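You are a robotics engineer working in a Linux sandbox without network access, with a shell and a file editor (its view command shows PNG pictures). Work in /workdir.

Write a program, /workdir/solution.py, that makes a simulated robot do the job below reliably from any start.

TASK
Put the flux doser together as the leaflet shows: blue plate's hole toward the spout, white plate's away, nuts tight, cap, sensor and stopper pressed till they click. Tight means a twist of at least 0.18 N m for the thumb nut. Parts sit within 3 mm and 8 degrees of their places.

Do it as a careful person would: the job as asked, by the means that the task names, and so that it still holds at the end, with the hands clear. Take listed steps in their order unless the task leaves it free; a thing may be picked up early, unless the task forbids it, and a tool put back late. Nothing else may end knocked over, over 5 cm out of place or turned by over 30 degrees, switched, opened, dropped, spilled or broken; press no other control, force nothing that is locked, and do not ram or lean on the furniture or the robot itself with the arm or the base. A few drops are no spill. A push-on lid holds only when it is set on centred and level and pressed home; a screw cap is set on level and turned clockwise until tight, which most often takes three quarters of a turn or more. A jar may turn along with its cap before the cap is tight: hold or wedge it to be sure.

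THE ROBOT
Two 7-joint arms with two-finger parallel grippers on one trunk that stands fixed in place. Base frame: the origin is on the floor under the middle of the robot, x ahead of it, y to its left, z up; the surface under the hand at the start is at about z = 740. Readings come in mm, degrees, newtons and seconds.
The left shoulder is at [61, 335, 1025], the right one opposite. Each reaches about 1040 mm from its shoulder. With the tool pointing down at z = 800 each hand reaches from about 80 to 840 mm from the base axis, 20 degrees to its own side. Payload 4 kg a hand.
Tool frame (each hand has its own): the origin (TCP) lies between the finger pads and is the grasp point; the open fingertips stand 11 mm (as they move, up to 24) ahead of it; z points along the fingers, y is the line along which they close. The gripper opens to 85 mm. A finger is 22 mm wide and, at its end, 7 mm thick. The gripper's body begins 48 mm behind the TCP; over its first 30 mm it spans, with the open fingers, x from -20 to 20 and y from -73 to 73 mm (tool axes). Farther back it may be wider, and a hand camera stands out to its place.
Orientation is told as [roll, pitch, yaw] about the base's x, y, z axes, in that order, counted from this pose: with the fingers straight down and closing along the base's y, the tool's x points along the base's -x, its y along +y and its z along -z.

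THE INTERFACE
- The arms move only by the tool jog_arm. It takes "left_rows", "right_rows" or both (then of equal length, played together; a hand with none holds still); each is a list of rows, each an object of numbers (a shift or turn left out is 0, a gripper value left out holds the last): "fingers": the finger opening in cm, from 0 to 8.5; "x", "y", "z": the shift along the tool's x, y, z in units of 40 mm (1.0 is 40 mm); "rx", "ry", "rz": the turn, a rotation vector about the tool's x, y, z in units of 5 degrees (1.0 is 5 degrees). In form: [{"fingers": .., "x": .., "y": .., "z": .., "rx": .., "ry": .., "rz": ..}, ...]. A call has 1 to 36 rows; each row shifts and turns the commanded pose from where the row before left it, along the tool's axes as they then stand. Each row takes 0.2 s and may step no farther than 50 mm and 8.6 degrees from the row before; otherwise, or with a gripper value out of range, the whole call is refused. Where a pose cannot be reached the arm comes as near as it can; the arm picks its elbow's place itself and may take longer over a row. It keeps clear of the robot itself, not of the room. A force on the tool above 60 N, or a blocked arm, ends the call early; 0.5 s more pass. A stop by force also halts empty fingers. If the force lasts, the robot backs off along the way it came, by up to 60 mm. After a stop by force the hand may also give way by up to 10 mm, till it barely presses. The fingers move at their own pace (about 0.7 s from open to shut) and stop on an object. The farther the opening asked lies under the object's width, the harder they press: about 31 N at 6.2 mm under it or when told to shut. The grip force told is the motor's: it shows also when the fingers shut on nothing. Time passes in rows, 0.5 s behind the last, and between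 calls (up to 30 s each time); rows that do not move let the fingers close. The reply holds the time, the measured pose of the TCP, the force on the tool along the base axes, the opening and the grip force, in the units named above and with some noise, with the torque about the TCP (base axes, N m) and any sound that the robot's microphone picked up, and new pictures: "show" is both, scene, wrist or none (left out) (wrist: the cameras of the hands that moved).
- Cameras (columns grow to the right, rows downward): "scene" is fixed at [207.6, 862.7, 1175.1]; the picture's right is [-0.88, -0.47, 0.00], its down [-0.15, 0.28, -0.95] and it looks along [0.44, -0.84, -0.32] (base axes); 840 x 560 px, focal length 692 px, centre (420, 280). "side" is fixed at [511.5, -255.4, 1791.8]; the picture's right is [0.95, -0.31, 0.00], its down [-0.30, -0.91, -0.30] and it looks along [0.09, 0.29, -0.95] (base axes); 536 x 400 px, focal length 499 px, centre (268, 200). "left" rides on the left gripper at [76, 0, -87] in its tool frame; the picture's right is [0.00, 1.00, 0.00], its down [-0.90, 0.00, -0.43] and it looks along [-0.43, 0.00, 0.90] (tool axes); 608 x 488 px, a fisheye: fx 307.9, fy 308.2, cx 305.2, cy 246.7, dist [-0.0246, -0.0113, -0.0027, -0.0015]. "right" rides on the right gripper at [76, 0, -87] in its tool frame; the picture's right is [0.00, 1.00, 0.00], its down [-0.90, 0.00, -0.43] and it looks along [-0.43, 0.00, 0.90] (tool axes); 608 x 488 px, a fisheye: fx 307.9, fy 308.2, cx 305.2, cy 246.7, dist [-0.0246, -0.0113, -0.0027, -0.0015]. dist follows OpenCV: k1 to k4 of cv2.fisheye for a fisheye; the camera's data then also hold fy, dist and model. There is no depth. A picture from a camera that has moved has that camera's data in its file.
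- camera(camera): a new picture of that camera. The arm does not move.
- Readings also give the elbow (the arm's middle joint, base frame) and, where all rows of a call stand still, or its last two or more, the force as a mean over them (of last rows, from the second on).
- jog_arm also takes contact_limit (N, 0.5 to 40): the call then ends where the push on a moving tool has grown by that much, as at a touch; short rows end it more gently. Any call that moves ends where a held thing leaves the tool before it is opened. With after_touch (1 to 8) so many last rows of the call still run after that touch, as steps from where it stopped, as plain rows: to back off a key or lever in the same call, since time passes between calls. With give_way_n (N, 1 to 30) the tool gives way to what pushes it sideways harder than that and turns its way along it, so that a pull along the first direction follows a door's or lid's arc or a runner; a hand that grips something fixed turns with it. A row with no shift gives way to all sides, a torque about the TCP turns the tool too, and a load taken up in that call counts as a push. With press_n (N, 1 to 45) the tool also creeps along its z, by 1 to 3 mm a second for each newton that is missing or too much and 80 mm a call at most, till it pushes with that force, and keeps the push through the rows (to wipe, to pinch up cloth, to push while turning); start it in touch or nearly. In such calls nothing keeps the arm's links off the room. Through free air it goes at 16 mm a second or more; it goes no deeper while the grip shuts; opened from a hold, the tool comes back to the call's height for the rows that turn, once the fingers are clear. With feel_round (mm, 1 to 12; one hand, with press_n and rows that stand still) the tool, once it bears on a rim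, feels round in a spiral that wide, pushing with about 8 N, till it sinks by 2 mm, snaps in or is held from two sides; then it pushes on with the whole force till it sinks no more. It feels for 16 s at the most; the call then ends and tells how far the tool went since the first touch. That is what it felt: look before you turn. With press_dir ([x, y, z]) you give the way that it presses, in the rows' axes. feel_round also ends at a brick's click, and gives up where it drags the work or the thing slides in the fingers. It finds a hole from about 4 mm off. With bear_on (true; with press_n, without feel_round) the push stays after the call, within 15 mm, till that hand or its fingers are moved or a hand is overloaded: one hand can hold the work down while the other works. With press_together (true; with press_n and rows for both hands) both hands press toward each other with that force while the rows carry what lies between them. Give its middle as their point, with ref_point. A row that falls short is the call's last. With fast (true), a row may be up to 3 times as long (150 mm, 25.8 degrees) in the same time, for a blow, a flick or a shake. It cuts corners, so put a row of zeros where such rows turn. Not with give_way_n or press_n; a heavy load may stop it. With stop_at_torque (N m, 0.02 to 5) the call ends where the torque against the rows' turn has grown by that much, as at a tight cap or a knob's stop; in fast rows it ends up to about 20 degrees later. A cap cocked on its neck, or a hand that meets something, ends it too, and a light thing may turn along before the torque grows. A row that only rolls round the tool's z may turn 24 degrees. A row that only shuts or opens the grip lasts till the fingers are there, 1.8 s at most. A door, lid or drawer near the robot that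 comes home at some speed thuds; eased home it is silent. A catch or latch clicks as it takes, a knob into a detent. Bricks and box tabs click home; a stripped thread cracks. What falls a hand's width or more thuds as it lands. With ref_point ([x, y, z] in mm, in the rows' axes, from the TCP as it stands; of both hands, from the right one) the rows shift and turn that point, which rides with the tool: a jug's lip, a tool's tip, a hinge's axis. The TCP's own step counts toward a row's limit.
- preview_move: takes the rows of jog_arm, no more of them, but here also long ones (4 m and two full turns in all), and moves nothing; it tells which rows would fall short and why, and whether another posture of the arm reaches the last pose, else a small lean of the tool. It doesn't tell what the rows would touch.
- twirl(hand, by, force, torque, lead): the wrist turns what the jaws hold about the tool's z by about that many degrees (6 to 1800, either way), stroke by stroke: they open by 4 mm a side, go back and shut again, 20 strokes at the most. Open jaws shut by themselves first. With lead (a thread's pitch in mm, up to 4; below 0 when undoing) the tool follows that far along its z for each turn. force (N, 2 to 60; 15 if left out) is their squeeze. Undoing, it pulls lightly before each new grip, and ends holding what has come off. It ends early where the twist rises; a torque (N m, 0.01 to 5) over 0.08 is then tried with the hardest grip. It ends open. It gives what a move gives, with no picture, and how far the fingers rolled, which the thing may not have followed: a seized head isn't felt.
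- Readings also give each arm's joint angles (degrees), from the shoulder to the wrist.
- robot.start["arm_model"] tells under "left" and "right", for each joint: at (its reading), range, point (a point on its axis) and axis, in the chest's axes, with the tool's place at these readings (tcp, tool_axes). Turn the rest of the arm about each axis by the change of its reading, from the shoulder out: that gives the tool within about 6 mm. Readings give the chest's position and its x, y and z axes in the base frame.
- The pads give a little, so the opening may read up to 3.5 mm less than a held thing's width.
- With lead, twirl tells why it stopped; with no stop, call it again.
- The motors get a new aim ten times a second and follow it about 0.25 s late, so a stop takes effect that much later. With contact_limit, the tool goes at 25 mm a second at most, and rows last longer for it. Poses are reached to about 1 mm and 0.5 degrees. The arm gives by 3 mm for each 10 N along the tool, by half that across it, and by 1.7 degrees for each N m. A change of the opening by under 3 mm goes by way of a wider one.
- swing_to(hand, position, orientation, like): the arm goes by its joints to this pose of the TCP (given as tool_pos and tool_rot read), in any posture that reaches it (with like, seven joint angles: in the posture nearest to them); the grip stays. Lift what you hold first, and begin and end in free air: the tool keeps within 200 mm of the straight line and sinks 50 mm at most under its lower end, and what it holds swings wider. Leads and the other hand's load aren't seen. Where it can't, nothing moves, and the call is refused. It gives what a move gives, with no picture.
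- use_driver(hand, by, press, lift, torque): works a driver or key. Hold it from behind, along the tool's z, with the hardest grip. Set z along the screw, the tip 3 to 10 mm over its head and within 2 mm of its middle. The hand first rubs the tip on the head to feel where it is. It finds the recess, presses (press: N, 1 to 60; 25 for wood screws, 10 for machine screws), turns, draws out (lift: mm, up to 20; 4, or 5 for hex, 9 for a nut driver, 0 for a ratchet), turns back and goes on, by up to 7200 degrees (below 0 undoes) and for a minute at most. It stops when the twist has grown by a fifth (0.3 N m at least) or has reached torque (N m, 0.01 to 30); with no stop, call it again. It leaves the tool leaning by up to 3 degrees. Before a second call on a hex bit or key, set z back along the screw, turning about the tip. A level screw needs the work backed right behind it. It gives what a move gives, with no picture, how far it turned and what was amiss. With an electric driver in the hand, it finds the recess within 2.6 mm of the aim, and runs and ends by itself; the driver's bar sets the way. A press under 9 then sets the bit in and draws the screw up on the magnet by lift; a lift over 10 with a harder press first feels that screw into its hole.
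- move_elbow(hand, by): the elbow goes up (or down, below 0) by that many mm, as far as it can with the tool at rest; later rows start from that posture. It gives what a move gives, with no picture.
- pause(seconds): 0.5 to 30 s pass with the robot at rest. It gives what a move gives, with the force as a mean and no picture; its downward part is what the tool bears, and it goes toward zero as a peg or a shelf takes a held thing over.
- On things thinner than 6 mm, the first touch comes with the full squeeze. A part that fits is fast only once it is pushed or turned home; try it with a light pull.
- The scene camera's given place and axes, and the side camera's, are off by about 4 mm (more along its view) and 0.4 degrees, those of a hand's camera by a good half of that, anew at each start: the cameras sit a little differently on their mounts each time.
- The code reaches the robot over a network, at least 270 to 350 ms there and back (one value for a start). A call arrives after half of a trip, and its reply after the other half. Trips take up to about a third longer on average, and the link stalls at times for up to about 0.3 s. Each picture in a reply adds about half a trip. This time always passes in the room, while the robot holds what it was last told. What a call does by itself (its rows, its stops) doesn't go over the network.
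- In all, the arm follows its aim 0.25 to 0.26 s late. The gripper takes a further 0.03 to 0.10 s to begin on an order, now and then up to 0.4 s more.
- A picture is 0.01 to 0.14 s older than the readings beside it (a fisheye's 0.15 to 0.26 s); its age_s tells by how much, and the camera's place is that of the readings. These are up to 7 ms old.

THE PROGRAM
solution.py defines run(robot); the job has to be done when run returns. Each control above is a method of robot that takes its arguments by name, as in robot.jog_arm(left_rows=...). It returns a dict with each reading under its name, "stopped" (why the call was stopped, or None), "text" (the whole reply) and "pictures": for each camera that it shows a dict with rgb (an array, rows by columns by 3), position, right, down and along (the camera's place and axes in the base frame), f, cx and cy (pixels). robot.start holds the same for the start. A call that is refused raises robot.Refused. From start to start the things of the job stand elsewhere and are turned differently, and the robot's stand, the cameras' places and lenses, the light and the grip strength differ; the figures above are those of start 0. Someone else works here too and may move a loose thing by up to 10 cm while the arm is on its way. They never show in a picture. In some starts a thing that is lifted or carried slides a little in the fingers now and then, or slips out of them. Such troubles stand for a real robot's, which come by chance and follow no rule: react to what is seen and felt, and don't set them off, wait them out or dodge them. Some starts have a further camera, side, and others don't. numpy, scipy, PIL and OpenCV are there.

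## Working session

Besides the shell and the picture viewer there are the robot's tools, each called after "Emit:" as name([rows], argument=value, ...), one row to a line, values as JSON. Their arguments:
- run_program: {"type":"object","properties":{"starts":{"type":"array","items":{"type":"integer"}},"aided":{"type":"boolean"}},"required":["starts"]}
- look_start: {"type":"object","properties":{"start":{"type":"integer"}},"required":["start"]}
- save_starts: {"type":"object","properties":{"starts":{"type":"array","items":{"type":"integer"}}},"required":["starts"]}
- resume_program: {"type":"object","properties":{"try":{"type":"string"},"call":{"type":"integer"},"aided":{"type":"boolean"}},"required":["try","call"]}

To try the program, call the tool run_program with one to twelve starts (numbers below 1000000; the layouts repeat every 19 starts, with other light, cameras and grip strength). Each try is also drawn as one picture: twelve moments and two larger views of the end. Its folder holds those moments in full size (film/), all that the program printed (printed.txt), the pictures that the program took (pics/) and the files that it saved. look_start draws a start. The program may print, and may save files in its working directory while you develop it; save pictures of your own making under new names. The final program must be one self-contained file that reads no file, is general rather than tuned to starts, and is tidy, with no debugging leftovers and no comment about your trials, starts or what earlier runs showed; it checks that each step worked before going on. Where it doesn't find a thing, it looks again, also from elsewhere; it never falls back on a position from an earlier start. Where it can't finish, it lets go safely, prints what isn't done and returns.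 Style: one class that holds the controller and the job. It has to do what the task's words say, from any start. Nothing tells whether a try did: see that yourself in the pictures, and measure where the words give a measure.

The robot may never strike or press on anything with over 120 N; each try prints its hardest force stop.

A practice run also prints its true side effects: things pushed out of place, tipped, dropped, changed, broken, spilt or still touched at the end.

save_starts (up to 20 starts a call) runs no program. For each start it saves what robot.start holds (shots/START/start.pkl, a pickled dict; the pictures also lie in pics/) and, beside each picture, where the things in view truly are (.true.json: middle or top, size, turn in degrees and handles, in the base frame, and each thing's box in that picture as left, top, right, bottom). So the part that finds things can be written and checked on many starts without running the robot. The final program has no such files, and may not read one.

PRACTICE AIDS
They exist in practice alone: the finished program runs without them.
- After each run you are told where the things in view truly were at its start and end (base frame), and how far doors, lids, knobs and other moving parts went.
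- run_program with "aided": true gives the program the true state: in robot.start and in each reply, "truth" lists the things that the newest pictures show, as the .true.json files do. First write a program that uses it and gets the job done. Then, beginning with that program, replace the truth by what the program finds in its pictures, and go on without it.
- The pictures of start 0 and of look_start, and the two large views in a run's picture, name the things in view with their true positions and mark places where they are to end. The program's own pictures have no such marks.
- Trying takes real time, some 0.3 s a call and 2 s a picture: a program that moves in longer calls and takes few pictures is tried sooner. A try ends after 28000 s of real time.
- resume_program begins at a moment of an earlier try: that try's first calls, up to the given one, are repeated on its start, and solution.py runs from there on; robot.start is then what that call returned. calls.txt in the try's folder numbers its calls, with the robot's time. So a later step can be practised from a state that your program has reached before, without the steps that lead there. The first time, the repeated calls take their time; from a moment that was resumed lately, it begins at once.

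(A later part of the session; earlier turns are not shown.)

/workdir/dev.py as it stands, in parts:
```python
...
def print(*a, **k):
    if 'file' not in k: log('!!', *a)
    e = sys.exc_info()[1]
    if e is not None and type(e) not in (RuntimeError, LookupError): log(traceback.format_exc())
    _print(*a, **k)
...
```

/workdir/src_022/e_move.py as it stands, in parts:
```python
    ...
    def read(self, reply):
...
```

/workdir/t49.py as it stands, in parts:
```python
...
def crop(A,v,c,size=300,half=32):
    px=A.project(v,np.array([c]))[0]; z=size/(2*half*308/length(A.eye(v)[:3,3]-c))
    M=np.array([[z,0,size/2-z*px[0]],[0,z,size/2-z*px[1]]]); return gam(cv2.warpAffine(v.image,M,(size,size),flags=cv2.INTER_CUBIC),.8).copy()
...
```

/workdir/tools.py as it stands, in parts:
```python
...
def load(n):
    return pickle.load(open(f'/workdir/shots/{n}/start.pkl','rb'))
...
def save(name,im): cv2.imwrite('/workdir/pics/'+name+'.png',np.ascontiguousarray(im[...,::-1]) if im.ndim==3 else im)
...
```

Emit:
run_program(starts=[139,147,148,149,150,151,152,153,154,155,156,157], aided=false)

```text
start 139: the program ran to its end; ended at 880 s after 255 calls; force stops 0; side effects: none; picture: runs/022_start139/film.png
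truly, at the start (base frame, mm): doser drive middle [603.0, -68.0, 829.0], turned -90.0 degrees; outlet plate middle [618.0, 139.0, 745.0], turned 89.0 degrees; pocket wheel middle [387.0, 32.0, 746.0], turned -72.0 degrees; wheel housing middle [711.0, 100.0, 746.0], turned -66.0 degrees; inlet plate middle [467.0, 278.0, 748.0], turned 82.0 degrees; stirrer middle [751.0, 283.0, 748.0], turned 159.0 degrees; barrel middle [479.0, -108.0, 767.0], turned 63.0 degrees; bottle holder middle [765.0, -386.0, 747.0], turned 124.0 degrees; shaft cap middle [853.0, 256.0, 747.0], turned 36.0 degrees; thumb nut middle [755.0, -73.0, 748.0], turned -46.0 degrees; thumb nut middle [562.0, -199.0, 748.0], turned -66.0 degrees; level sensor middle [699.0, -134.0, 769.0], turned 119.0 degrees; dust stopper middle [722.0, -249.0, 755.0], turned -63.0 degrees
truly, at the end (base frame, mm): doser drive middle [603.0, -68.0, 829.0], turned -90.0 degrees; outlet plate middle [603.0, -68.0, 807.0], turned -89.0 degrees; pocket wheel middle [602.0, -68.0, 818.0], turned -90.0 degrees; wheel housing middle [603.0, -68.0, 818.0], turned -89.0 degrees; inlet plate middle [603.0, -68.0, 832.0], turned -89.0 degrees; stirrer middle [602.0, -68.0, 842.0], turned 91.0 degrees; barrel middle [602.0, -68.0, 862.0], turned 94.0 degrees; bottle holder middle [618.0, -68.0, 896.0], turned -90.0 degrees; shaft cap middle [603.0, -68.0, 858.0], turned 50.0 degrees; thumb nut middle [603.0, -113.0, 911.0], turned -67.0 degrees; thumb nut middle [602.0, -23.0, 911.0], turned -135.0 degrees; level sensor middle [645.0, -67.0, 920.0], turned 149.0 degrees; dust stopper middle [603.0, -68.0, 908.0], turned -2.0 degrees; mask middle [573.0, 455.0, 748.0], turned -90.0 degrees; mask middle [583.0, 370.0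, 748.0], turned -90.0 degrees; mask middle [663.0, 450.0, 748.0], turned -90.0 degrees
The flux doser is assembled.

start 147: the program ran to its end; ended at 819 s after 254 calls; force stops 0; side effects: none; picture: runs/022_start147/film.png
truly, at the start (base frame, mm): doser drive middle [665.0, 87.0, 829.0], turned -82.0 degrees; outlet plate middle [631.0, 349.0, 745.0], turned 106.0 degrees; pocket wheel middle [415.0, 123.0, 746.0], turned 11.0 degrees; wheel housing middle [806.0, 120.0, 746.0], turned -46.0 degrees; inlet plate middle [875.0, 407.0, 748.0], turned -85.0 degrees; stirrer middle [751.0, 337.0, 748.0], turned -123.0 degrees; barrel middle [582.0, -68.0, 767.0], turned 131.0 degrees; bottle holder middle [719.0, -148.0, 747.0], turned -13.0 degrees; shaft cap middle [716.0, 463.0, 747.0], turned 105.0 degrees; thumb nut middle [425.0, -67.0, 748.0], turned -146.0 degrees; thumb nut middle [536.0, 102.0, 748.0], turned -175.0 degrees; level sensor middle [655.0, 234.0, 769.0], turned -90.0 degrees; dust stopper middle [768.0, -286.0, 755.0], turned -21.0 degrees
truly, at the end (base frame, mm): doser drive middle [665.0, 86.0, 829.0], turned -82.0 degrees; outlet plate middle [665.0, 86.0, 807.0], turned -82.0 degrees; pocket wheel middle [664.0, 87.0, 818.0], turned 8.0 degrees; wheel housing middle [665.0, 86.0, 818.0], turned 99.0 degrees; inlet plate middle [664.0, 86.0, 832.0], turned -82.0 degrees; stirrer middle [665.0, 86.0, 842.0], turned -172.0 degrees; barrel middle [663.0, 87.0, 862.0], turned 125.0 degrees; bottle holder middle [679.0, 89.0, 896.0], turned -82.0 degrees; shaft cap middle [665.0, 86.0, 858.0], turned -22.0 degrees; thumb nut middle [671.0, 42.0, 911.0], turned -107.0 degrees; thumb nut middle [658.0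, 131.0, 911.0], turned 114.0 degrees; level sensor middle [705.0, 93.0, 920.0], turned -97.0 degrees; dust stopper middle [664.0, 86.0, 908.0], turned 17.0 degrees; mask middle [633.0, 520.0, 748.0], turned -90.0 degrees
The flux doser is assembled.

start 148: the program ran to its end; ended at 732 s after 231 calls; force stops 0; side effects: none; picture: runs/022_start148/film.png
truly, at the start (base frame, mm): doser drive middle [564.0, 94.0, 829.0], turned 92.0 degrees; outlet plate middle [551.0, 252.0, 745.0], turned 87.0 degrees; pocket wheel middle [490.0, 422.0, 746.0], turned -149.0 degrees; wheel housing middle [380.0, 170.0, 746.0], turned 21.0 degrees; inlet plate middle [383.0, 406.0, 748.0], turned 80.0 degrees; stirrer middle [479.0, 257.0, 748.0], turned -128.0 degrees; barrel middle [680.0, 115.0, 767.0], turned 140.0 degrees; bottle holder middle [571.0, -179.0, 747.0], turned 178.0 degrees; shaft cap middle [760.0, 345.0, 747.0], turned -102.0 degrees; thumb nut middle [451.0, -115.0, 748.0], turned -35.0 degrees; thumb nut middle [357.0, 50.0, 748.0], turned -86.0 degrees; level sensor middle [648.0, 258.0, 769.0], turned 50.0 degrees; dust stopper middle [428.0, -11.0, 755.0], turned 151.0 degrees
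truly, at the end (base frame, mm): doser drive middle [564.0, 94.0, 829.0], turned 92.0 degrees; outlet plate middle [564.0, 94.0, 807.0], turned 93.0 degrees; pocket wheel middle [564.0, 94.0, 818.0], turned -177.0 degrees; wheel housing middle [564.0, 94.0, 818.0], turned -87.0 degrees; inlet plate middle [563.0, 95.0, 832.0], turned 92.0 degrees; stirrer middle [564.0, 95.0, 842.0], turned -177.0 degrees; barrel middle [563.0, 95.0, 862.0], turned 97.0 degrees; bottle holder middle [548.0, 93.0, 896.0], turned 92.0 degrees; shaft cap middle [564.0, 94.0, 858.0], turned -160.0 degrees; thumb nut middle [566.0, 49.0, 911.0], turned -118.0 degrees; thumb nut middle [562.0, 139.0, 911.0], turned -69.0 degrees; level sensor middle [522.0, 92.0, 920.0], turned 23.0 degrees; dust stopper middle [564.0, 94.0, 908.0], turned 139.0 degrees; mask middle [533.0, 520.0, 748.0], turned -90.0 degrees; mask middle [523.0, 605.0, 748.0], turned -90.0 degrees; mask middle [623.0, 515.0, 748.0], turned -90.0 degrees
The flux doser is assembled.

start 149: the program ran to its end; ended at 796 s after 247 calls; force stops 0; side effects: none; picture: runs/022_start149/film.png
truly, at the start (base frame, mm): doser drive middle [537.0, 137.0, 829.0], turned 88.0 degrees; outlet plate middle [432.0, -37.0, 745.0], turned 141.0 degrees; pocket wheel middle [480.0, 302.0, 746.0], turned 159.0 degrees; wheel housing middle [658.0, 83.0, 746.0], turned -93.0 degrees; inlet plate middle [754.0, 102.0, 748.0], turned 116.0 degrees; stirrer middle [913.0, 334.0, 748.0], turned -171.0 degrees; barrel middle [699.0, -197.0, 767.0], turned 53.0 degrees; bottle holder middle [599.0, -117.0, 747.0], turned 92.0 degrees; shaft cap middle [795.0, 234.0, 747.0], turned -69.0 degrees; thumb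 nut middle [746.0, -279.0, 748.0], turned -85.0 degrees; thumb nut middle [666.0, -325.0, 748.0], turned -119.0 degrees; level sensor middle [430.0, -180.0, 769.0], turned -145.0 degrees; dust stopper middle [523.0, -47.0, 755.0], turned -2.0 degrees
truly, at the end (base frame, mm): doser drive middle [537.0, 137.0, 829.0], turned 88.0 degrees; outlet plate middle [537.0, 137.0, 807.0], turned 88.0 degrees; pocket wheel middle [536.0, 137.0, 818.0], turned 88.0 degrees; wheel housing middle [537.0, 137.0, 818.0], turned -91.0 degrees; inlet plate middle [536.0, 137.0, 832.0], turned 88.0 degrees; stirrer middle [536.0, 137.0, 842.0], turned 178.0 degrees; barrel middle [536.0, 137.0, 862.0], turned 96.0 degrees; bottle holder middle [521.0, 137.0, 896.0], turned 89.0 degrees; shaft cap middle [537.0, 137.0, 858.0], turned -145.0 degrees; thumb nut middle [536.0, 92.0, 911.0], turned -119.0 degrees; thumb nut middle [538.0, 182.0, 911.0], turned -105.0 degrees; level sensor middle [495.0, 138.0, 920.0], turned -132.0 degrees; dust stopper middle [537.0, 137.0, 908.0], turned -18.0 degrees; mask middle [583.0, 470.0, 748.0], turned -90.0 degrees; mask middle [573.0, 555.0, 748.0], turned -90.0 degrees; mask middle [673.0, 465.0, 748.0], turned -90.0 degrees
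The flux doser is assembled.

start 150: the program ran to its end; ended at 773 s after 231 calls; force stops 0; side effects: none; picture: runs/022_start150/film.png
truly, at the start (base frame, mm): doser drive middle [563.0, -28.0, 829.0], turned -110.0 degrees; outlet plate middle [620.0, 150.0, 745.0], turned -50.0 degrees; pocket wheel middle [428.0, 18.0, 746.0], turned -53.0 degrees; wheel housing middle [335.0, 159.0, 746.0], turned 104.0 degrees; inlet plate middle [767.0, 288.0, 748.0], turned 47.0 degrees; stirrer middle [705.0, -31.0, 748.0], turned -34.0 degrees; barrel middle [344.0, -228.0, 767.0], turned 31.0 degrees; bottle holder middle [693.0, -326.0, 747.0], turned 140.0 degrees; shaft cap middle [626.0, 300.0, 747.0], turned 126.0 degrees; thumb nut middle [405.0, -74.0, 748.0], turned 143.0 degrees; thumb nut middle [452.0, -210.0, 748.0], turned -116.0 degrees; level sensor middle [551.0, -165.0, 769.0], turned 35.0 degrees; dust stopper middle [515.0, -388.0, 755.0], turned -43.0 degrees
truly, at the end (base frame, mm): doser drive middle [563.0, -28.0, 829.0], turned -110.0 degrees; outlet plate middle [563.0, -28.0, 807.0], turned -110.0 degrees; pocket wheel middle [562.0, -27.0, 818.0], turned -110.0 degrees; wheel housing middle [563.0, -27.0, 818.0], turned 70.0 degrees; inlet plate middle [562.0, -28.0, 832.0], turned -110.0 degrees; stirrer middle [562.0, -27.0, 842.0], turned -19.0 degrees; barrel middle [562.0, -28.0, 862.0], turned 56.0 degrees; bottle holder middle [577.0, -32.0, 896.0], turned -110.0 degrees; shaft cap middle [563.0, -28.0, 858.0], turned 44.0 degrees; thumb nut middle [578.0, 15.0, 911.0], turned 57.0 degrees; thumb nut middle [548.0, -70.0, 911.0], turned -97.0 degrees; level sensor middle [602.0, -41.0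, 920.0], turned 46.0 degrees; dust stopper middle [562.0, -27.0, 908.0], turned -3.0 degrees; mask middle [533.0, 420.0, 748.0], turned -90.0 degrees; mask middle [523.0, 505.0, 748.0], turned -90.0 degrees; mask middle [623.0, 415.0, 748.0], turned -90.0 degrees
The flux doser is assembled.

start 151: the program ran to its end; ended at 812 s after 251 calls; force stops 0; side effects: none; picture: runs/022_start151/film.png
truly, at the start (base frame, mm): doser drive middle [563.0, 95.0, 829.0], turned -90.0 degrees; outlet plate middle [537.0, 298.0, 745.0], turned -156.0 degrees; pocket wheel middle [627.0, 422.0, 746.0], turned -167.0 degrees; wheel housing middle [483.0, 403.0, 746.0], turned -8.0 degrees; inlet plate middle [669.0, 273.0, 748.0], turned -74.0 degrees; stirrer middle [682.0, 172.0, 748.0], turned -12.0 degrees; barrel middle [635.0, -214.0, 767.0], turned -141.0 degrees; bottle holder middle [402.0, 90.0, 747.0], turned 147.0 degrees; shaft cap middle [830.0, 342.0, 747.0], turned -86.0 degrees; thumb nut middle [545.0, -141.0, 748.0], turned 67.0 degrees; thumb nut middle [613.0, -47.0, 748.0], turned -161.0 degrees; level sensor middle [675.0, 46.0, 769.0], turned -122.0 degrees; dust stopper middle [744.0, 88.0, 755.0], turned 1.0 degrees; parts block middle [733.0, -65.0, 749.0], turned -90.0 degrees
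truly, at the end (base frame, mm): doser drive middle [563.0, 95.0, 829.0], turned -90.0 degrees; outlet plate middle [563.0, 95.0, 807.0], turned -90.0 degrees; pocket wheel middle [563.0, 95.0, 818.0], turned -180.0 degrees; wheel housing middle [563.0, 95.0, 818.0], turned -90.0 degrees; inlet plate middle [562.0, 95.0, 832.0], turned -90.0 degrees; stirrer middle [563.0, 95.0, 842.0], turned 0.0 degrees; barrel middle [562.0, 95.0, 862.0], turned -97.0 degrees; bottle holder middle [579.0, 95.0, 896.0], turned -90.0 degrees; shaft cap middle [563.0, 95.0, 858.0], turned -146.0 degrees; thumb nut middle [563.0, 140.0, 911.0], turned 3.0 degrees; thumb nut middle [563.0, 50.0, 911.0], turned -162.0 degrees; level sensor middle [605.0, 95.0, 920.0], turned -122.0 degrees; dust stopper middle [563.0, 95.0, 908.0], turned -44.0 degrees; mask middle [533.0, 520.0, 748.0], turned -90.0 degrees; mask middle [523.0, 605.0, 748.0], turned -90.0 degrees; mask middle [623.0, 515.0, 748.0], turned -90.0 degrees
Trouble: the fingers missed the wheel.
The flux doser is assembled.

start 152: the program ran to its end; ended at 1276 s after 358 calls; force stops 0; side effects: none; picture: runs/022_start152/film.png
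truly, at the start (base frame, mm): doser drive middle [619.0, -35.0, 829.0], turned 101.0 degrees; outlet plate middle [799.0, 396.0, 745.0], turned -27.0 degrees; pocket wheel middle [588.0, 372.0, 746.0], turned -35.0 degrees; wheel housing middle [649.0, 125.0, 746.0], turned 158.0 degrees; inlet plate middle [670.0, 268.0, 748.0], turned -138.0 degrees; stirrer middle [552.0, 292.0, 748.0], turned 84.0 degrees; barrel middle [832.0, -194.0, 767.0], turned -150.0 degrees; bottle holder middle [352.0, -153.0, 747.0], turned 80.0 degrees; shaft cap middle [512.0, 368.0, 747.0], turned 17.0 degrees; thumb nut middle [556.0, 148.0, 748.0], turned -83.0 degrees; thumb nut middle [626.0, -285.0, 748.0], turned -135.0 degrees; level sensor middle [458.0, -65.0, 769.0], turned 21.0 degrees; dust stopper middle [600.0, -174.0, 755.0], turned 46.0 degrees; mask middle [533.0, 520.0, 748.0], turned -90.0 degrees; mask middle [623.0, 515.0, 748.0], turned -90.0 degrees
truly, at the end (base frame, mm): doser drive middle [619.0, -35.0, 829.0], turned 102.0 degrees; outlet plate middle [619.0, -34.0, 807.0], turned 101.0 degrees; wheel housing middle [619.0, -34.0, 818.0], turned -78.0 degrees; inlet plate middle [618.0, -35.0, 832.0], turned 102.0 degrees; stirrer middle [618.0, -35.0, 842.0], turned -79.0 degrees; barrel middle [618.0, -35.0, 862.0], turned -95.0 degrees; bottle holder middle [604.0, -37.0, 896.0], turned 102.0 degrees; shaft cap middle [619.0, -35.0, 858.0], turned -31.0 degrees; thumb nut middle [628.0, -79.0, 911.0], turned 175.0 degrees; thumb nut middle [610.0, 9.0, 911.0], turned -130.0 degrees; level sensor middle [578.0, -43.0, 920.0], turned 32.0 degrees; dust stopper middle [619.0, -34.0, 908.0], turned -40.0 degrees; mask middle [533.0, 520.0, 748.0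], turned -90.0 degrees; mask middle [523.0, 605.0, 748.0], turned -90.0 degrees; mask middle [623.0, 515.0, 748.0], turned -90.0 degrees
Trouble: the stirrer does not go in.
Trouble: the stirrer slipped out of the fingers.
Trouble: the stirrer lies differently than it seemed.
Trouble: the stirrer slipped out of the fingers.
Trouble: the stirrer lies differently than it seemed.
Trouble: the stopper slipped out of the fingers.
The flux doser is assembled.

start 153: the program ran to its end; ended at 822 s after 253 calls; force stops 0; side effects: none; picture: runs/022_start153/film.png
truly, at the start (base frame, mm): doser drive middle [491.0, -133.0, 829.0], turned 59.0 degrees; outlet plate middle [404.0, 67.0, 745.0], turned 73.0 degrees; pocket wheel middle [490.0, 108.0, 746.0], turned 119.0 degrees; wheel housing middle [831.0, 229.0, 746.0], turned -60.0 degrees; inlet plate middle [701.0, 110.0, 748.0], turned -94.0 degrees; stirrer middle [541.0, 41.0, 748.0], turned -85.0 degrees; barrel middle [429.0, -436.0, 767.0], turned -17.0 degrees; bottle holder middle [695.0, -415.0, 747.0], turned -143.0 degrees; shaft cap middle [676.0, 214.0, 747.0], turned -99.0 degrees; thumb nut middle [633.0, -208.0, 748.0], turned 72.0 degrees; thumb nut middle [347.0, -253.0, 748.0], turned 59.0 degrees; level sensor middle [349.0, -329.0, 769.0], turned 59.0 degrees; dust stopper middle [592.0, 7.0, 755.0], turned -88.0 degrees; mask middle [533.0, 320.0, 748.0], turned -90.0 degrees; mask middle [623.0, 315.0, 748.0], turned -90.0 degrees; mask middle [523.0, 405.0, 748.0], turned -90.0 degrees
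truly, at the end (base frame, mm): doser drive middle [491.0, -133.0, 829.0], turned 59.0 degrees; outlet plate middle [491.0, -133.0, 807.0], turned 59.0 degrees; pocket wheel middle [491.0, -133.0, 818.0], turned 59.0 degrees; wheel housing middle [491.0, -133.0, 818.0], turned -121.0 degrees; inlet plate middle [491.0, -134.0, 832.0], turned 59.0 degrees; stirrer middle [492.0, -133.0, 842.0], turned -121.0 degrees; barrel middle [492.0, -134.0, 862.0], turned 27.0 degrees; bottle holder middle [478.0, -125.0, 896.0], turned 59.0 degrees; thumb nut middle [514.0, -95.0, 911.0], turned 78.0 degrees; thumb nut middle [468.0, -172.0, 911.0], turned -7.0 degrees; level sensor middle [455.0, -112.0, 920.0], turned 74.0 degrees; dust stopper middle [491.0, -133.0, 908.0], turned -144.0 degrees; mask middle [533.0, 320.0, 748.0], turned -90.0 degrees; mask middle [623.0, 315.0, 748.0], turned -90.0 degrees
Trouble: the stopper is not where it was.
The flux doser is assembled.

start 154: the program ran to its end; ended at 912 s after 257 calls; force stops 0; side effects: none; picture: runs/022_start154/film.png
truly, at the start (base frame, mm): doser drive middle [570.0, 103.0, 829.0], turned -89.0 degrees; outlet plate middle [425.0, 59.0, 745.0], turned -9.0 degrees; pocket wheel middle [651.0, 350.0, 746.0], turned -18.0 degrees; wheel housing middle [613.0, -64.0, 746.0], turned 21.0 degrees; inlet plate middle [382.0, 165.0, 748.0], turned -165.0 degrees; stirrer middle [519.0, 283.0, 748.0], turned 112.0 degrees; barrel middle [496.0, -74.0, 767.0], turned 98.0 degrees; bottle holder middle [589.0, -229.0, 747.0], turned -103.0 degrees; shaft cap middle [405.0, 277.0, 747.0], turned -43.0 degrees; thumb nut middle [396.0, -222.0, 748.0], turned -87.0 degrees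; thumb nut middle [436.0, -150.0, 748.0], turned -8.0 degrees; level sensor middle [393.0, -118.0, 769.0], turned 152.0 degrees; dust stopper middle [681.0, 143.0, 755.0], turned -41.0 degrees; flux doser leaflet middle [882.0, 95.0, 873.0], turned -90.0 degrees; mask middle [533.0, 520.0, 748.0], turned -90.0 degrees
truly, at the end (base frame, mm): doser drive middle [570.0, 103.0, 829.0], turned -89.0 degrees; outlet plate middle [570.0, 102.0, 807.0], turned -89.0 degrees; pocket wheel middle [570.0, 103.0, 818.0], turned -88.0 degrees; wheel housing middle [570.0, 104.0, 818.0], turned -89.0 degrees; inlet plate middle [569.0, 104.0, 832.0], turned -88.0 degrees; stirrer middle [570.0, 103.0, 842.0], turned 91.0 degrees; barrel middle [569.0, 103.0, 862.0], turned 85.0 degrees; bottle holder middle [585.0, 104.0, 896.0], turned -89.0 degrees; shaft cap middle [570.0, 103.0, 858.0], turned -85.0 degrees; thumb nut middle [569.0, 148.0, 911.0], turned -107.0 degrees; thumb nut middle [570.0, 58.0, 911.0], turned -25.0 degrees; level sensor middle [612.0, 104.0, 920.0], turned -177.0 degrees; dust stopper middle [570.0, 104.0, 908.0], turned -85.0 degrees; mask middle [533.0, 520.0, 748.0], turned -90.0 degrees; mask middle [523.0, 605.0, 748.0], turned -90.0 degrees; mask middle [623.0, 515.0, 748.0], turned -90.0 degrees
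Trouble: the barrel slipped out of the fingers.
The flux doser is assembled.

start 155: the program ran to its end; ended at 812 s after 235 calls; force stops 0; side effects: none; picture: runs/022_start155/film.png
truly, at the start (base frame, mm): doser drive middle [613.0, 17.0, 829.0], turned -19.0 degrees; outlet plate middle [386.0, 114.0, 745.0], turned -168.0 degrees; pocket wheel middle [704.0, 370.0, 746.0], turned 129.0 degrees; wheel housing middle [693.0, 185.0, 746.0], turned -107.0 degrees; inlet plate middle [835.0, 305.0, 748.0], turned 69.0 degrees; stirrer middle [606.0, 211.0, 748.0], turned 35.0 degrees; barrel middle [448.0, -7.0, 767.0], turned 105.0 degrees; bottle holder middle [714.0, -355.0, 747.0], turned -109.0 degrees; shaft cap middle [750.0, -24.0, 747.0], turned 59.0 degrees; thumb nut middle [357.0, -177.0, 748.0], turned 159.0 degrees; thumb nut middle [578.0, -155.0, 748.0], turned -140.0 degrees; level sensor middle [531.0, -335.0, 769.0], turned 169.0 degrees; dust stopper middle [580.0, -101.0, 755.0], turned 132.0 degrees
truly, at the end (base frame, mm): doser drive middle [614.0, 15.0, 829.0], turned -21.0 degrees; outlet plate middle [614.0, 15.0, 807.0], turned -20.0 degrees; pocket wheel middle [614.0, 15.0, 818.0], turned 69.0 degrees; wheel housing middle [614.0, 15.0, 818.0], turned 159.0 degrees; inlet plate middle [614.0, 15.0, 832.0], turned -21.0 degrees; stirrer middle [613.0, 15.0, 842.0], turned -21.0 degrees; barrel middle [613.0, 15.0, 862.0], turned 114.0 degrees; bottle holder middle [619.0, 30.0, 896.0], turned -21.0 degrees; shaft cap middle [614.0, 15.0, 858.0], turned 55.0 degrees; thumb nut middle [572.0, 31.0, 911.0], turned 102.0 degrees; thumb nut middle [656.0, -1.0, 911.0], turned 157.0 degrees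; level sensor middle [628.0, 54.0, 920.0], turned -151.0 degrees; dust stopper middle [613.0, 15.0, 908.0], turned 142.0 degrees; mask middle [533.0, 420.0, 748.0], turned -90.0 degrees; mask middle [523.0, 505.0, 748.0], turned -90.0 degrees; mask middle [623.0, 415.0, 748.0], turned -90.0 degrees
The flux doser is assembled.

start 156: the program ran to its end; ended at 749 s after 233 calls; force stops 0; side effects: none; picture: runs/022_start156/film.png
truly, at the start (base frame, mm): doser drive middle [438.0, 36.0, 829.0], turned -11.0 degrees; outlet plate middle [524.0, -98.0, 745.0], turned -15.0 degrees; pocket wheel middle [709.0, -75.0, 746.0], turned -179.0 degrees; wheel housing middle [645.0, 218.0, 746.0], turned -2.0 degrees; inlet plate middle [679.0, 67.0, 748.0], turned 101.0 degrees; stirrer middle [621.0, -80.0, 748.0], turned 5.0 degrees; barrel middle [409.0, -311.0, 767.0], turned -160.0 degrees; bottle holder middle [653.0, -397.0, 747.0], turned -158.0 degrees; shaft cap middle [456.0, 188.0, 747.0], turned 133.0 degrees; thumb nut middle [685.0, -142.0, 748.0], turned 88.0 degrees; thumb nut middle [598.0, -234.0, 748.0], turned -134.0 degrees; level sensor middle [741.0, -138.0, 769.0], turned -108.0 degrees; dust stopper middle [537.0, -225.0, 755.0], turned -136.0 degrees
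truly, at the end (base frame, mm): doser drive middle [438.0, 36.0, 829.0], turned -11.0 degrees; outlet plate middle [438.0, 36.0, 807.0], turned -11.0 degrees; pocket wheel middle [437.0, 35.0, 818.0], turned -100.0 degrees; wheel housing middle [438.0, 35.0, 818.0], turned -11.0 degrees; inlet plate middle [438.0, 35.0, 832.0], turned -11.0 degrees; stirrer middle [437.0, 36.0, 842.0], turned -11.0 degrees; barrel middle [438.0, 35.0, 862.0], turned -141.0 degrees; bottle holder middle [440.0, 50.0, 896.0], turned -11.0 degrees; shaft cap middle [438.0, 36.0, 858.0], turned 110.0 degrees; thumb nut middle [393.0, 44.0, 911.0], turned 40.0 degrees; thumb nut middle [482.0, 27.0, 911.0], turned -133.0 degrees; level sensor middle [445.0, 76.0, 920.0], turned -104.0 degrees; dust stopper middle [437.0, 35.0, 908.0], turned -131.0 degrees; mask middle [523.0, 405.0, 748.0], turned -90.0 degrees; mask middle [533.0, 320.0, 748.0], turned -90.0 degrees; mask middle [613.0, 400.0, 748.0], turned -90.0 degrees
The flux doser is assembled.

start 157: the program ran to its end; ended at 738 s after 223 calls; force stops 0; side effects: none; picture: runs/022_start157/film.png
truly, at the start (base frame, mm): doser drive middle [552.0, 26.0, 829.0], turned -159.0 degrees; outlet plate middle [375.0, 158.0, 745.0], turned -62.0 degrees; pocket wheel middle [629.0, 367.0, 746.0], turned -97.0 degrees; wheel housing middle [649.0, 267.0, 746.0], turned -49.0 degrees; inlet plate middle [813.0, 328.0, 748.0], turned 175.0 degrees; stirrer middle [412.0, 282.0, 748.0], turned 34.0 degrees; barrel middle [604.0, -261.0, 767.0], turned -123.0 degrees; bottle holder middle [734.0, -252.0, 747.0], turned -29.0 degrees; shaft cap middle [747.0, 218.0, 747.0], turned 47.0 degrees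; thumb nut middle [455.0, -114.0, 748.0], turned 2.0 degrees; thumb nut middle [535.0, -306.0, 748.0], turned -76.0 degrees; level sensor middle [707.0, -28.0, 769.0], turned 37.0 degrees; dust stopper middle [739.0, 18.0, 755.0], turned -18.0 degrees
truly, at the end (base frame, mm): doser drive middle [552.0, 26.0, 829.0], turned -159.0 degrees; outlet plate middle [552.0, 25.0, 807.0], turned -159.0 degrees; pocket wheel middle [552.0, 26.0, 818.0], turned -159.0 degrees; wheel housing middle [552.0, 27.0, 818.0], turned 21.0 degrees; inlet plate middle [552.0, 26.0, 832.0], turned -159.0 degrees; stirrer middle [552.0, 26.0, 842.0], turned 21.0 degrees; barrel middle [552.0, 26.0, 862.0], turned -101.0 degrees; bottle holder middle [558.0, 12.0, 896.0], turned -159.0 degrees; shaft cap middle [552.0, 26.0, 858.0], turned 54.0 degrees; thumb nut middle [510.0, 10.0, 911.0], turned 7.0 degrees; thumb nut middle [594.0, 42.0, 911.0], turned -124.0 degrees; level sensor middle [567.0, -13.0, 920.0], turned 73.0 degrees; dust stopper middle [552.0, 26.0, 908.0], turned -12.0 degrees; mask middle [583.0, 470.0, 748.0], turned -90.0 degrees; mask middle [573.0, 555.0, 748.0], turned -90.0 degrees; mask middle [673.0, 465.0, 748.0], turned -90.0 degrees
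The flux doser is assembled.
```

```bash
cd /workdir && cmp solution.py solution_022.py && echo same && python3 lint.py; wc -l solution.py; ls runs | tail -15; ls runs/022_start152 runs/022_start153; ls runs/022_start152/film runs/022_start153/film
```

```text
same
never used __init__
long lines 0
1603 solution.py
021_start144
021_start145
021_start146
022_start139
022_start147
022_start148
022_start149
022_start150
022_start151
022_start152
022_start153
022_start154
022_start155
022_start156
022_start157
runs/022_start152:
calls.txt
film
film.png
pics
printed.txt
solution.py

runs/022_start153:
calls.txt
film
film.png
pics
printed.txt
solution.py
runs/022_start152/film:
00_0s.png
01_39s.png
02_74s.png
03_137s.png
04_206s.png
05_259s.png
06_374s.png
07_499s.png
08_705s.png
09_978s.png
10_1124s.png
11_1276s.png

runs/022_start153/film:
00_0s.png
01_29s.png
02_61s.png
03_99s.png
04_153s.png
05_194s.png
06_258s.png
07_321s.png
08_410s.png
09_515s.png
10_673s.png
11_822s.png
```

```bash
cd /workdir && for s in 139 147 148 149 150 151 152 153 154 155 156 157; do echo "== $s"; cat runs/022_start$s/printed.txt; done
```

```text
== 139
The flux doser is assembled.
== 147
The flux doser is assembled.
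== 148
The flux doser is assembled.
== 149
The flux doser is assembled.
== 150
The flux doser is assembled.
== 151
Trouble: the fingers missed the wheel.
The flux doser is assembled.
== 152
Trouble: the stirrer does not go in.
Trouble: the stirrer slipped out of the fingers.
Trouble: the stirrer lies differently than it seemed.
Trouble: the stirrer slipped out of the fingers.
Trouble: the stirrer lies differently than it seemed.
Trouble: the stopper slipped out of the fingers.
The flux doser is assembled.
== 153
Trouble: the stopper is not where it was.
The flux doser is assembled.
== 154
Trouble: the barrel slipped out of the fingers.
The flux doser is assembled.
== 155
The flux doser is assembled.
== 156
The flux doser is assembled.
== 157
The flux doser is assembled.
```

View /workdir/runs/022_start152/film.png

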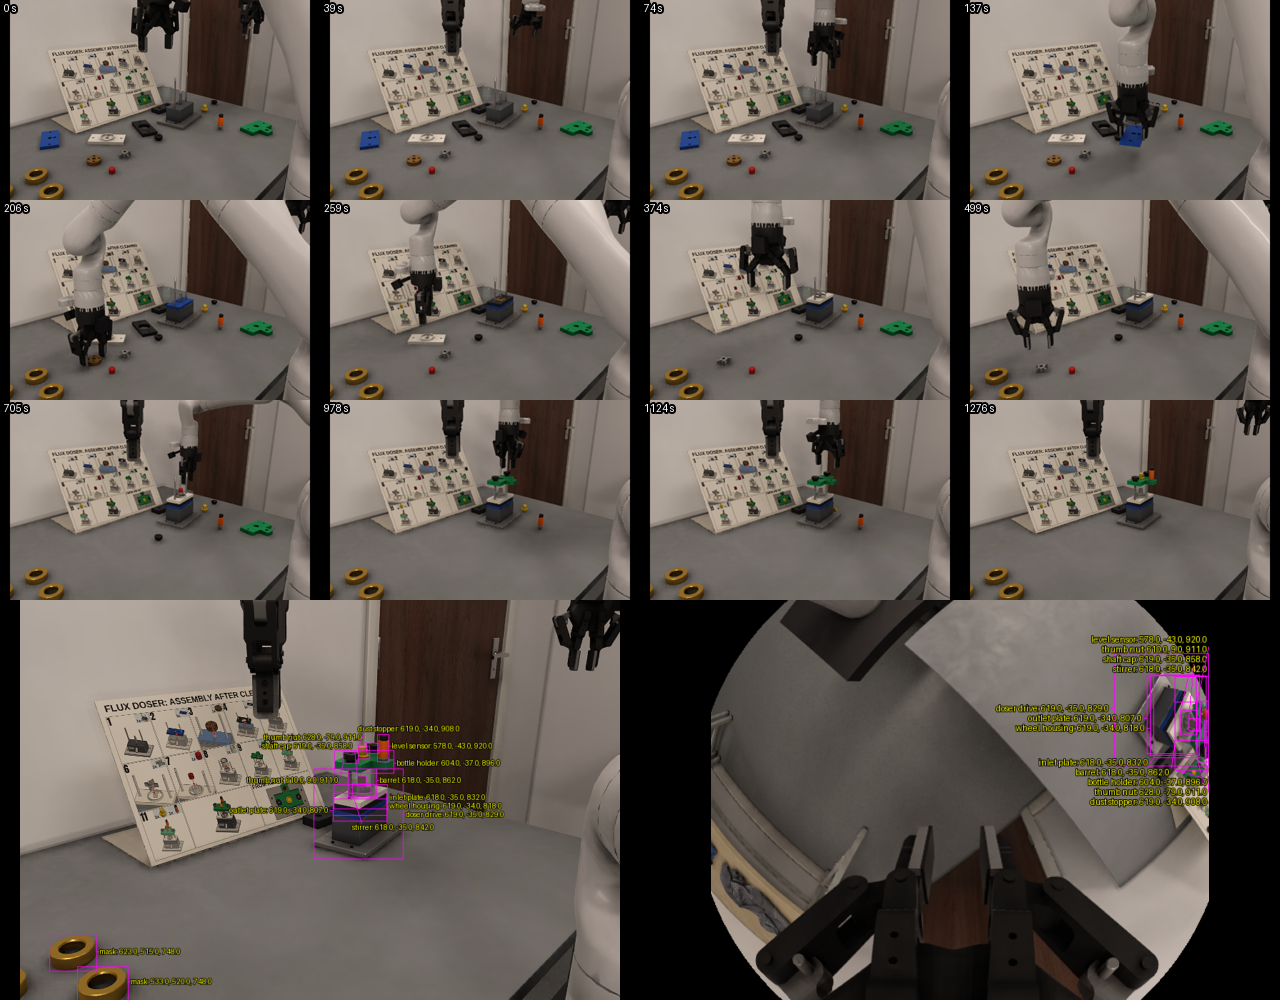

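View /workdir/runs/022_start153/film.png

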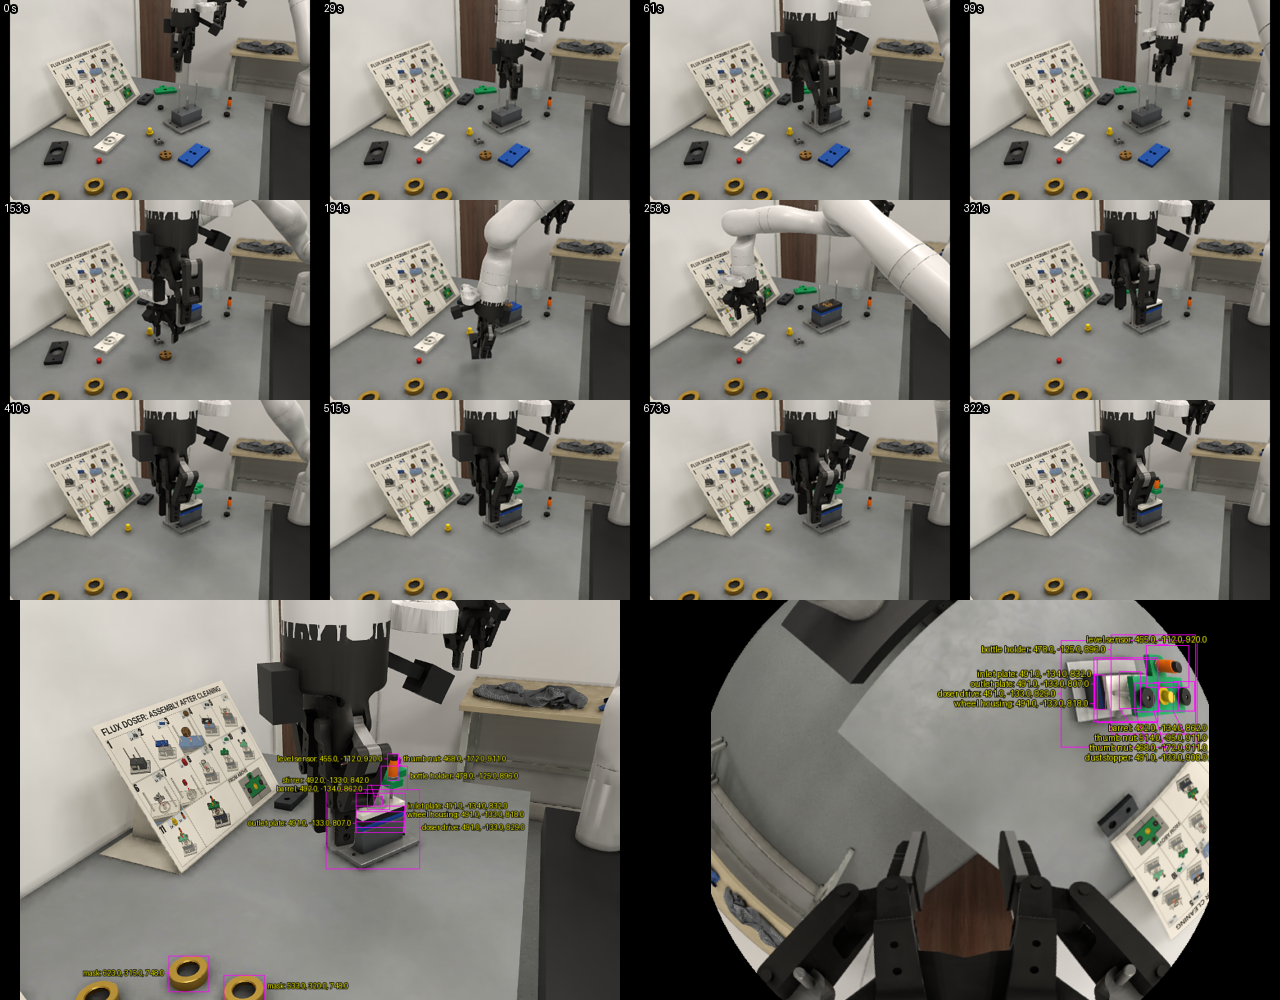

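```bash
cd /workdir; ls runs/022_start152/pics | wc -l; ls runs/022_start153/pics | tail -20
```

```text
204
265_right.json
265_right.png
269_right.json
269_right.png
272_left.json
272_left.png
274_left.json
274_left.png
276_left.json
276_left.png
280_left.json
280_left.png
283_left.json
283_left.png
287_right.json
287_right.png
291_right.json
291_right.png
294_right.json
294_right.png
```

```bash
cd /workdir && python3 - <<'E'
import re,os,json
for s,lo,hi in ((153,300,430),(152,200,300)):
    print('==',s)
    L=open(f'runs/022_start{s}/calls.txt').read().splitlines()
    print(L[0][:200]); print(L[1][:200]); print(L[100][:200])
    pics=sorted(p for p in os.listdir(f'runs/022_start{s}/pics') if p.endswith('.json'))
    for p in pics:
        n=int(p.split('_')[0])
        l=[x for x in L if re.match(rf'\s*{n}\b',x)]
        d=json.load(open(f'runs/022_start{s}/pics/{p}'))
        if l:
            m=re.findall(r'[\d.]+',l[0])
            try: t=float(m[1])
            except: continue
            if lo<=t<=hi: print(p,t,[round(v) for v in d['position']])
E
```

```text
== 153
1 2.9 s swing_to
2 10.4 s swing_to
101 294.2 s jog_arm
104_right.json 302.5 [538, -56, 1042]
110_right.json 315.2 [536, -58, 1037]
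115_left.json 330.1 [704, 184, 915]
120_left.json 341.6 [454, -200, 1044]
123_left.json 345.9 [453, -200, 1039]
129_right.json 366.6 [590, 98, 918]
135_right.json 379.4 [567, -114, 991]
138_right.json 390.2 [566, -114, 1037]
142_left.json 402.8 [748, 192, 919]
148_left.json 417.3 [492, -208, 994]
152_left.json 425.0 [492, -207, 1027]
== 152
1 2.3 s swing_to
2 6.2 s swing_to
101 298.2 s jog_arm
068_left.json 202.3 [464, 171, 890]
075_right.json 220.3 [394, 288, 914]
080_right.json 233.0 [637, -122, 1042]
086_right.json 254.2 [636, -129, 1035]
090_left.json 262.9 [663, 384, 916]
096_left.json 286.6 [682, -77, 990]
100_left.json 296.9 [683, -76, 1040]
```

```bash
cd /workdir && python3 - <<'E'
from PIL import Image, ImageDraw
items=[(152,'080_right'),(152,'086_right'),(152,'100_left'),(153,'110_right'),(153,'123_left'),(153,'138_right')]
W=Image.new('RGB',(3*480,2*480))
for i,(s,n) in enumerate(items):
    im=Image.open(f'runs/022_start{s}/pics/{n}.png').crop((185,130,425,370)).resize((480,480),Image.LANCZOS)
    ImageDraw.Draw(im).text((5,5),f'{s} {n}',fill=(255,255,0))
    W.paste(im,((i%3)*480,(i//3)*480))
W.save('check_hidden.png')
E
```

```text
(no output)
```

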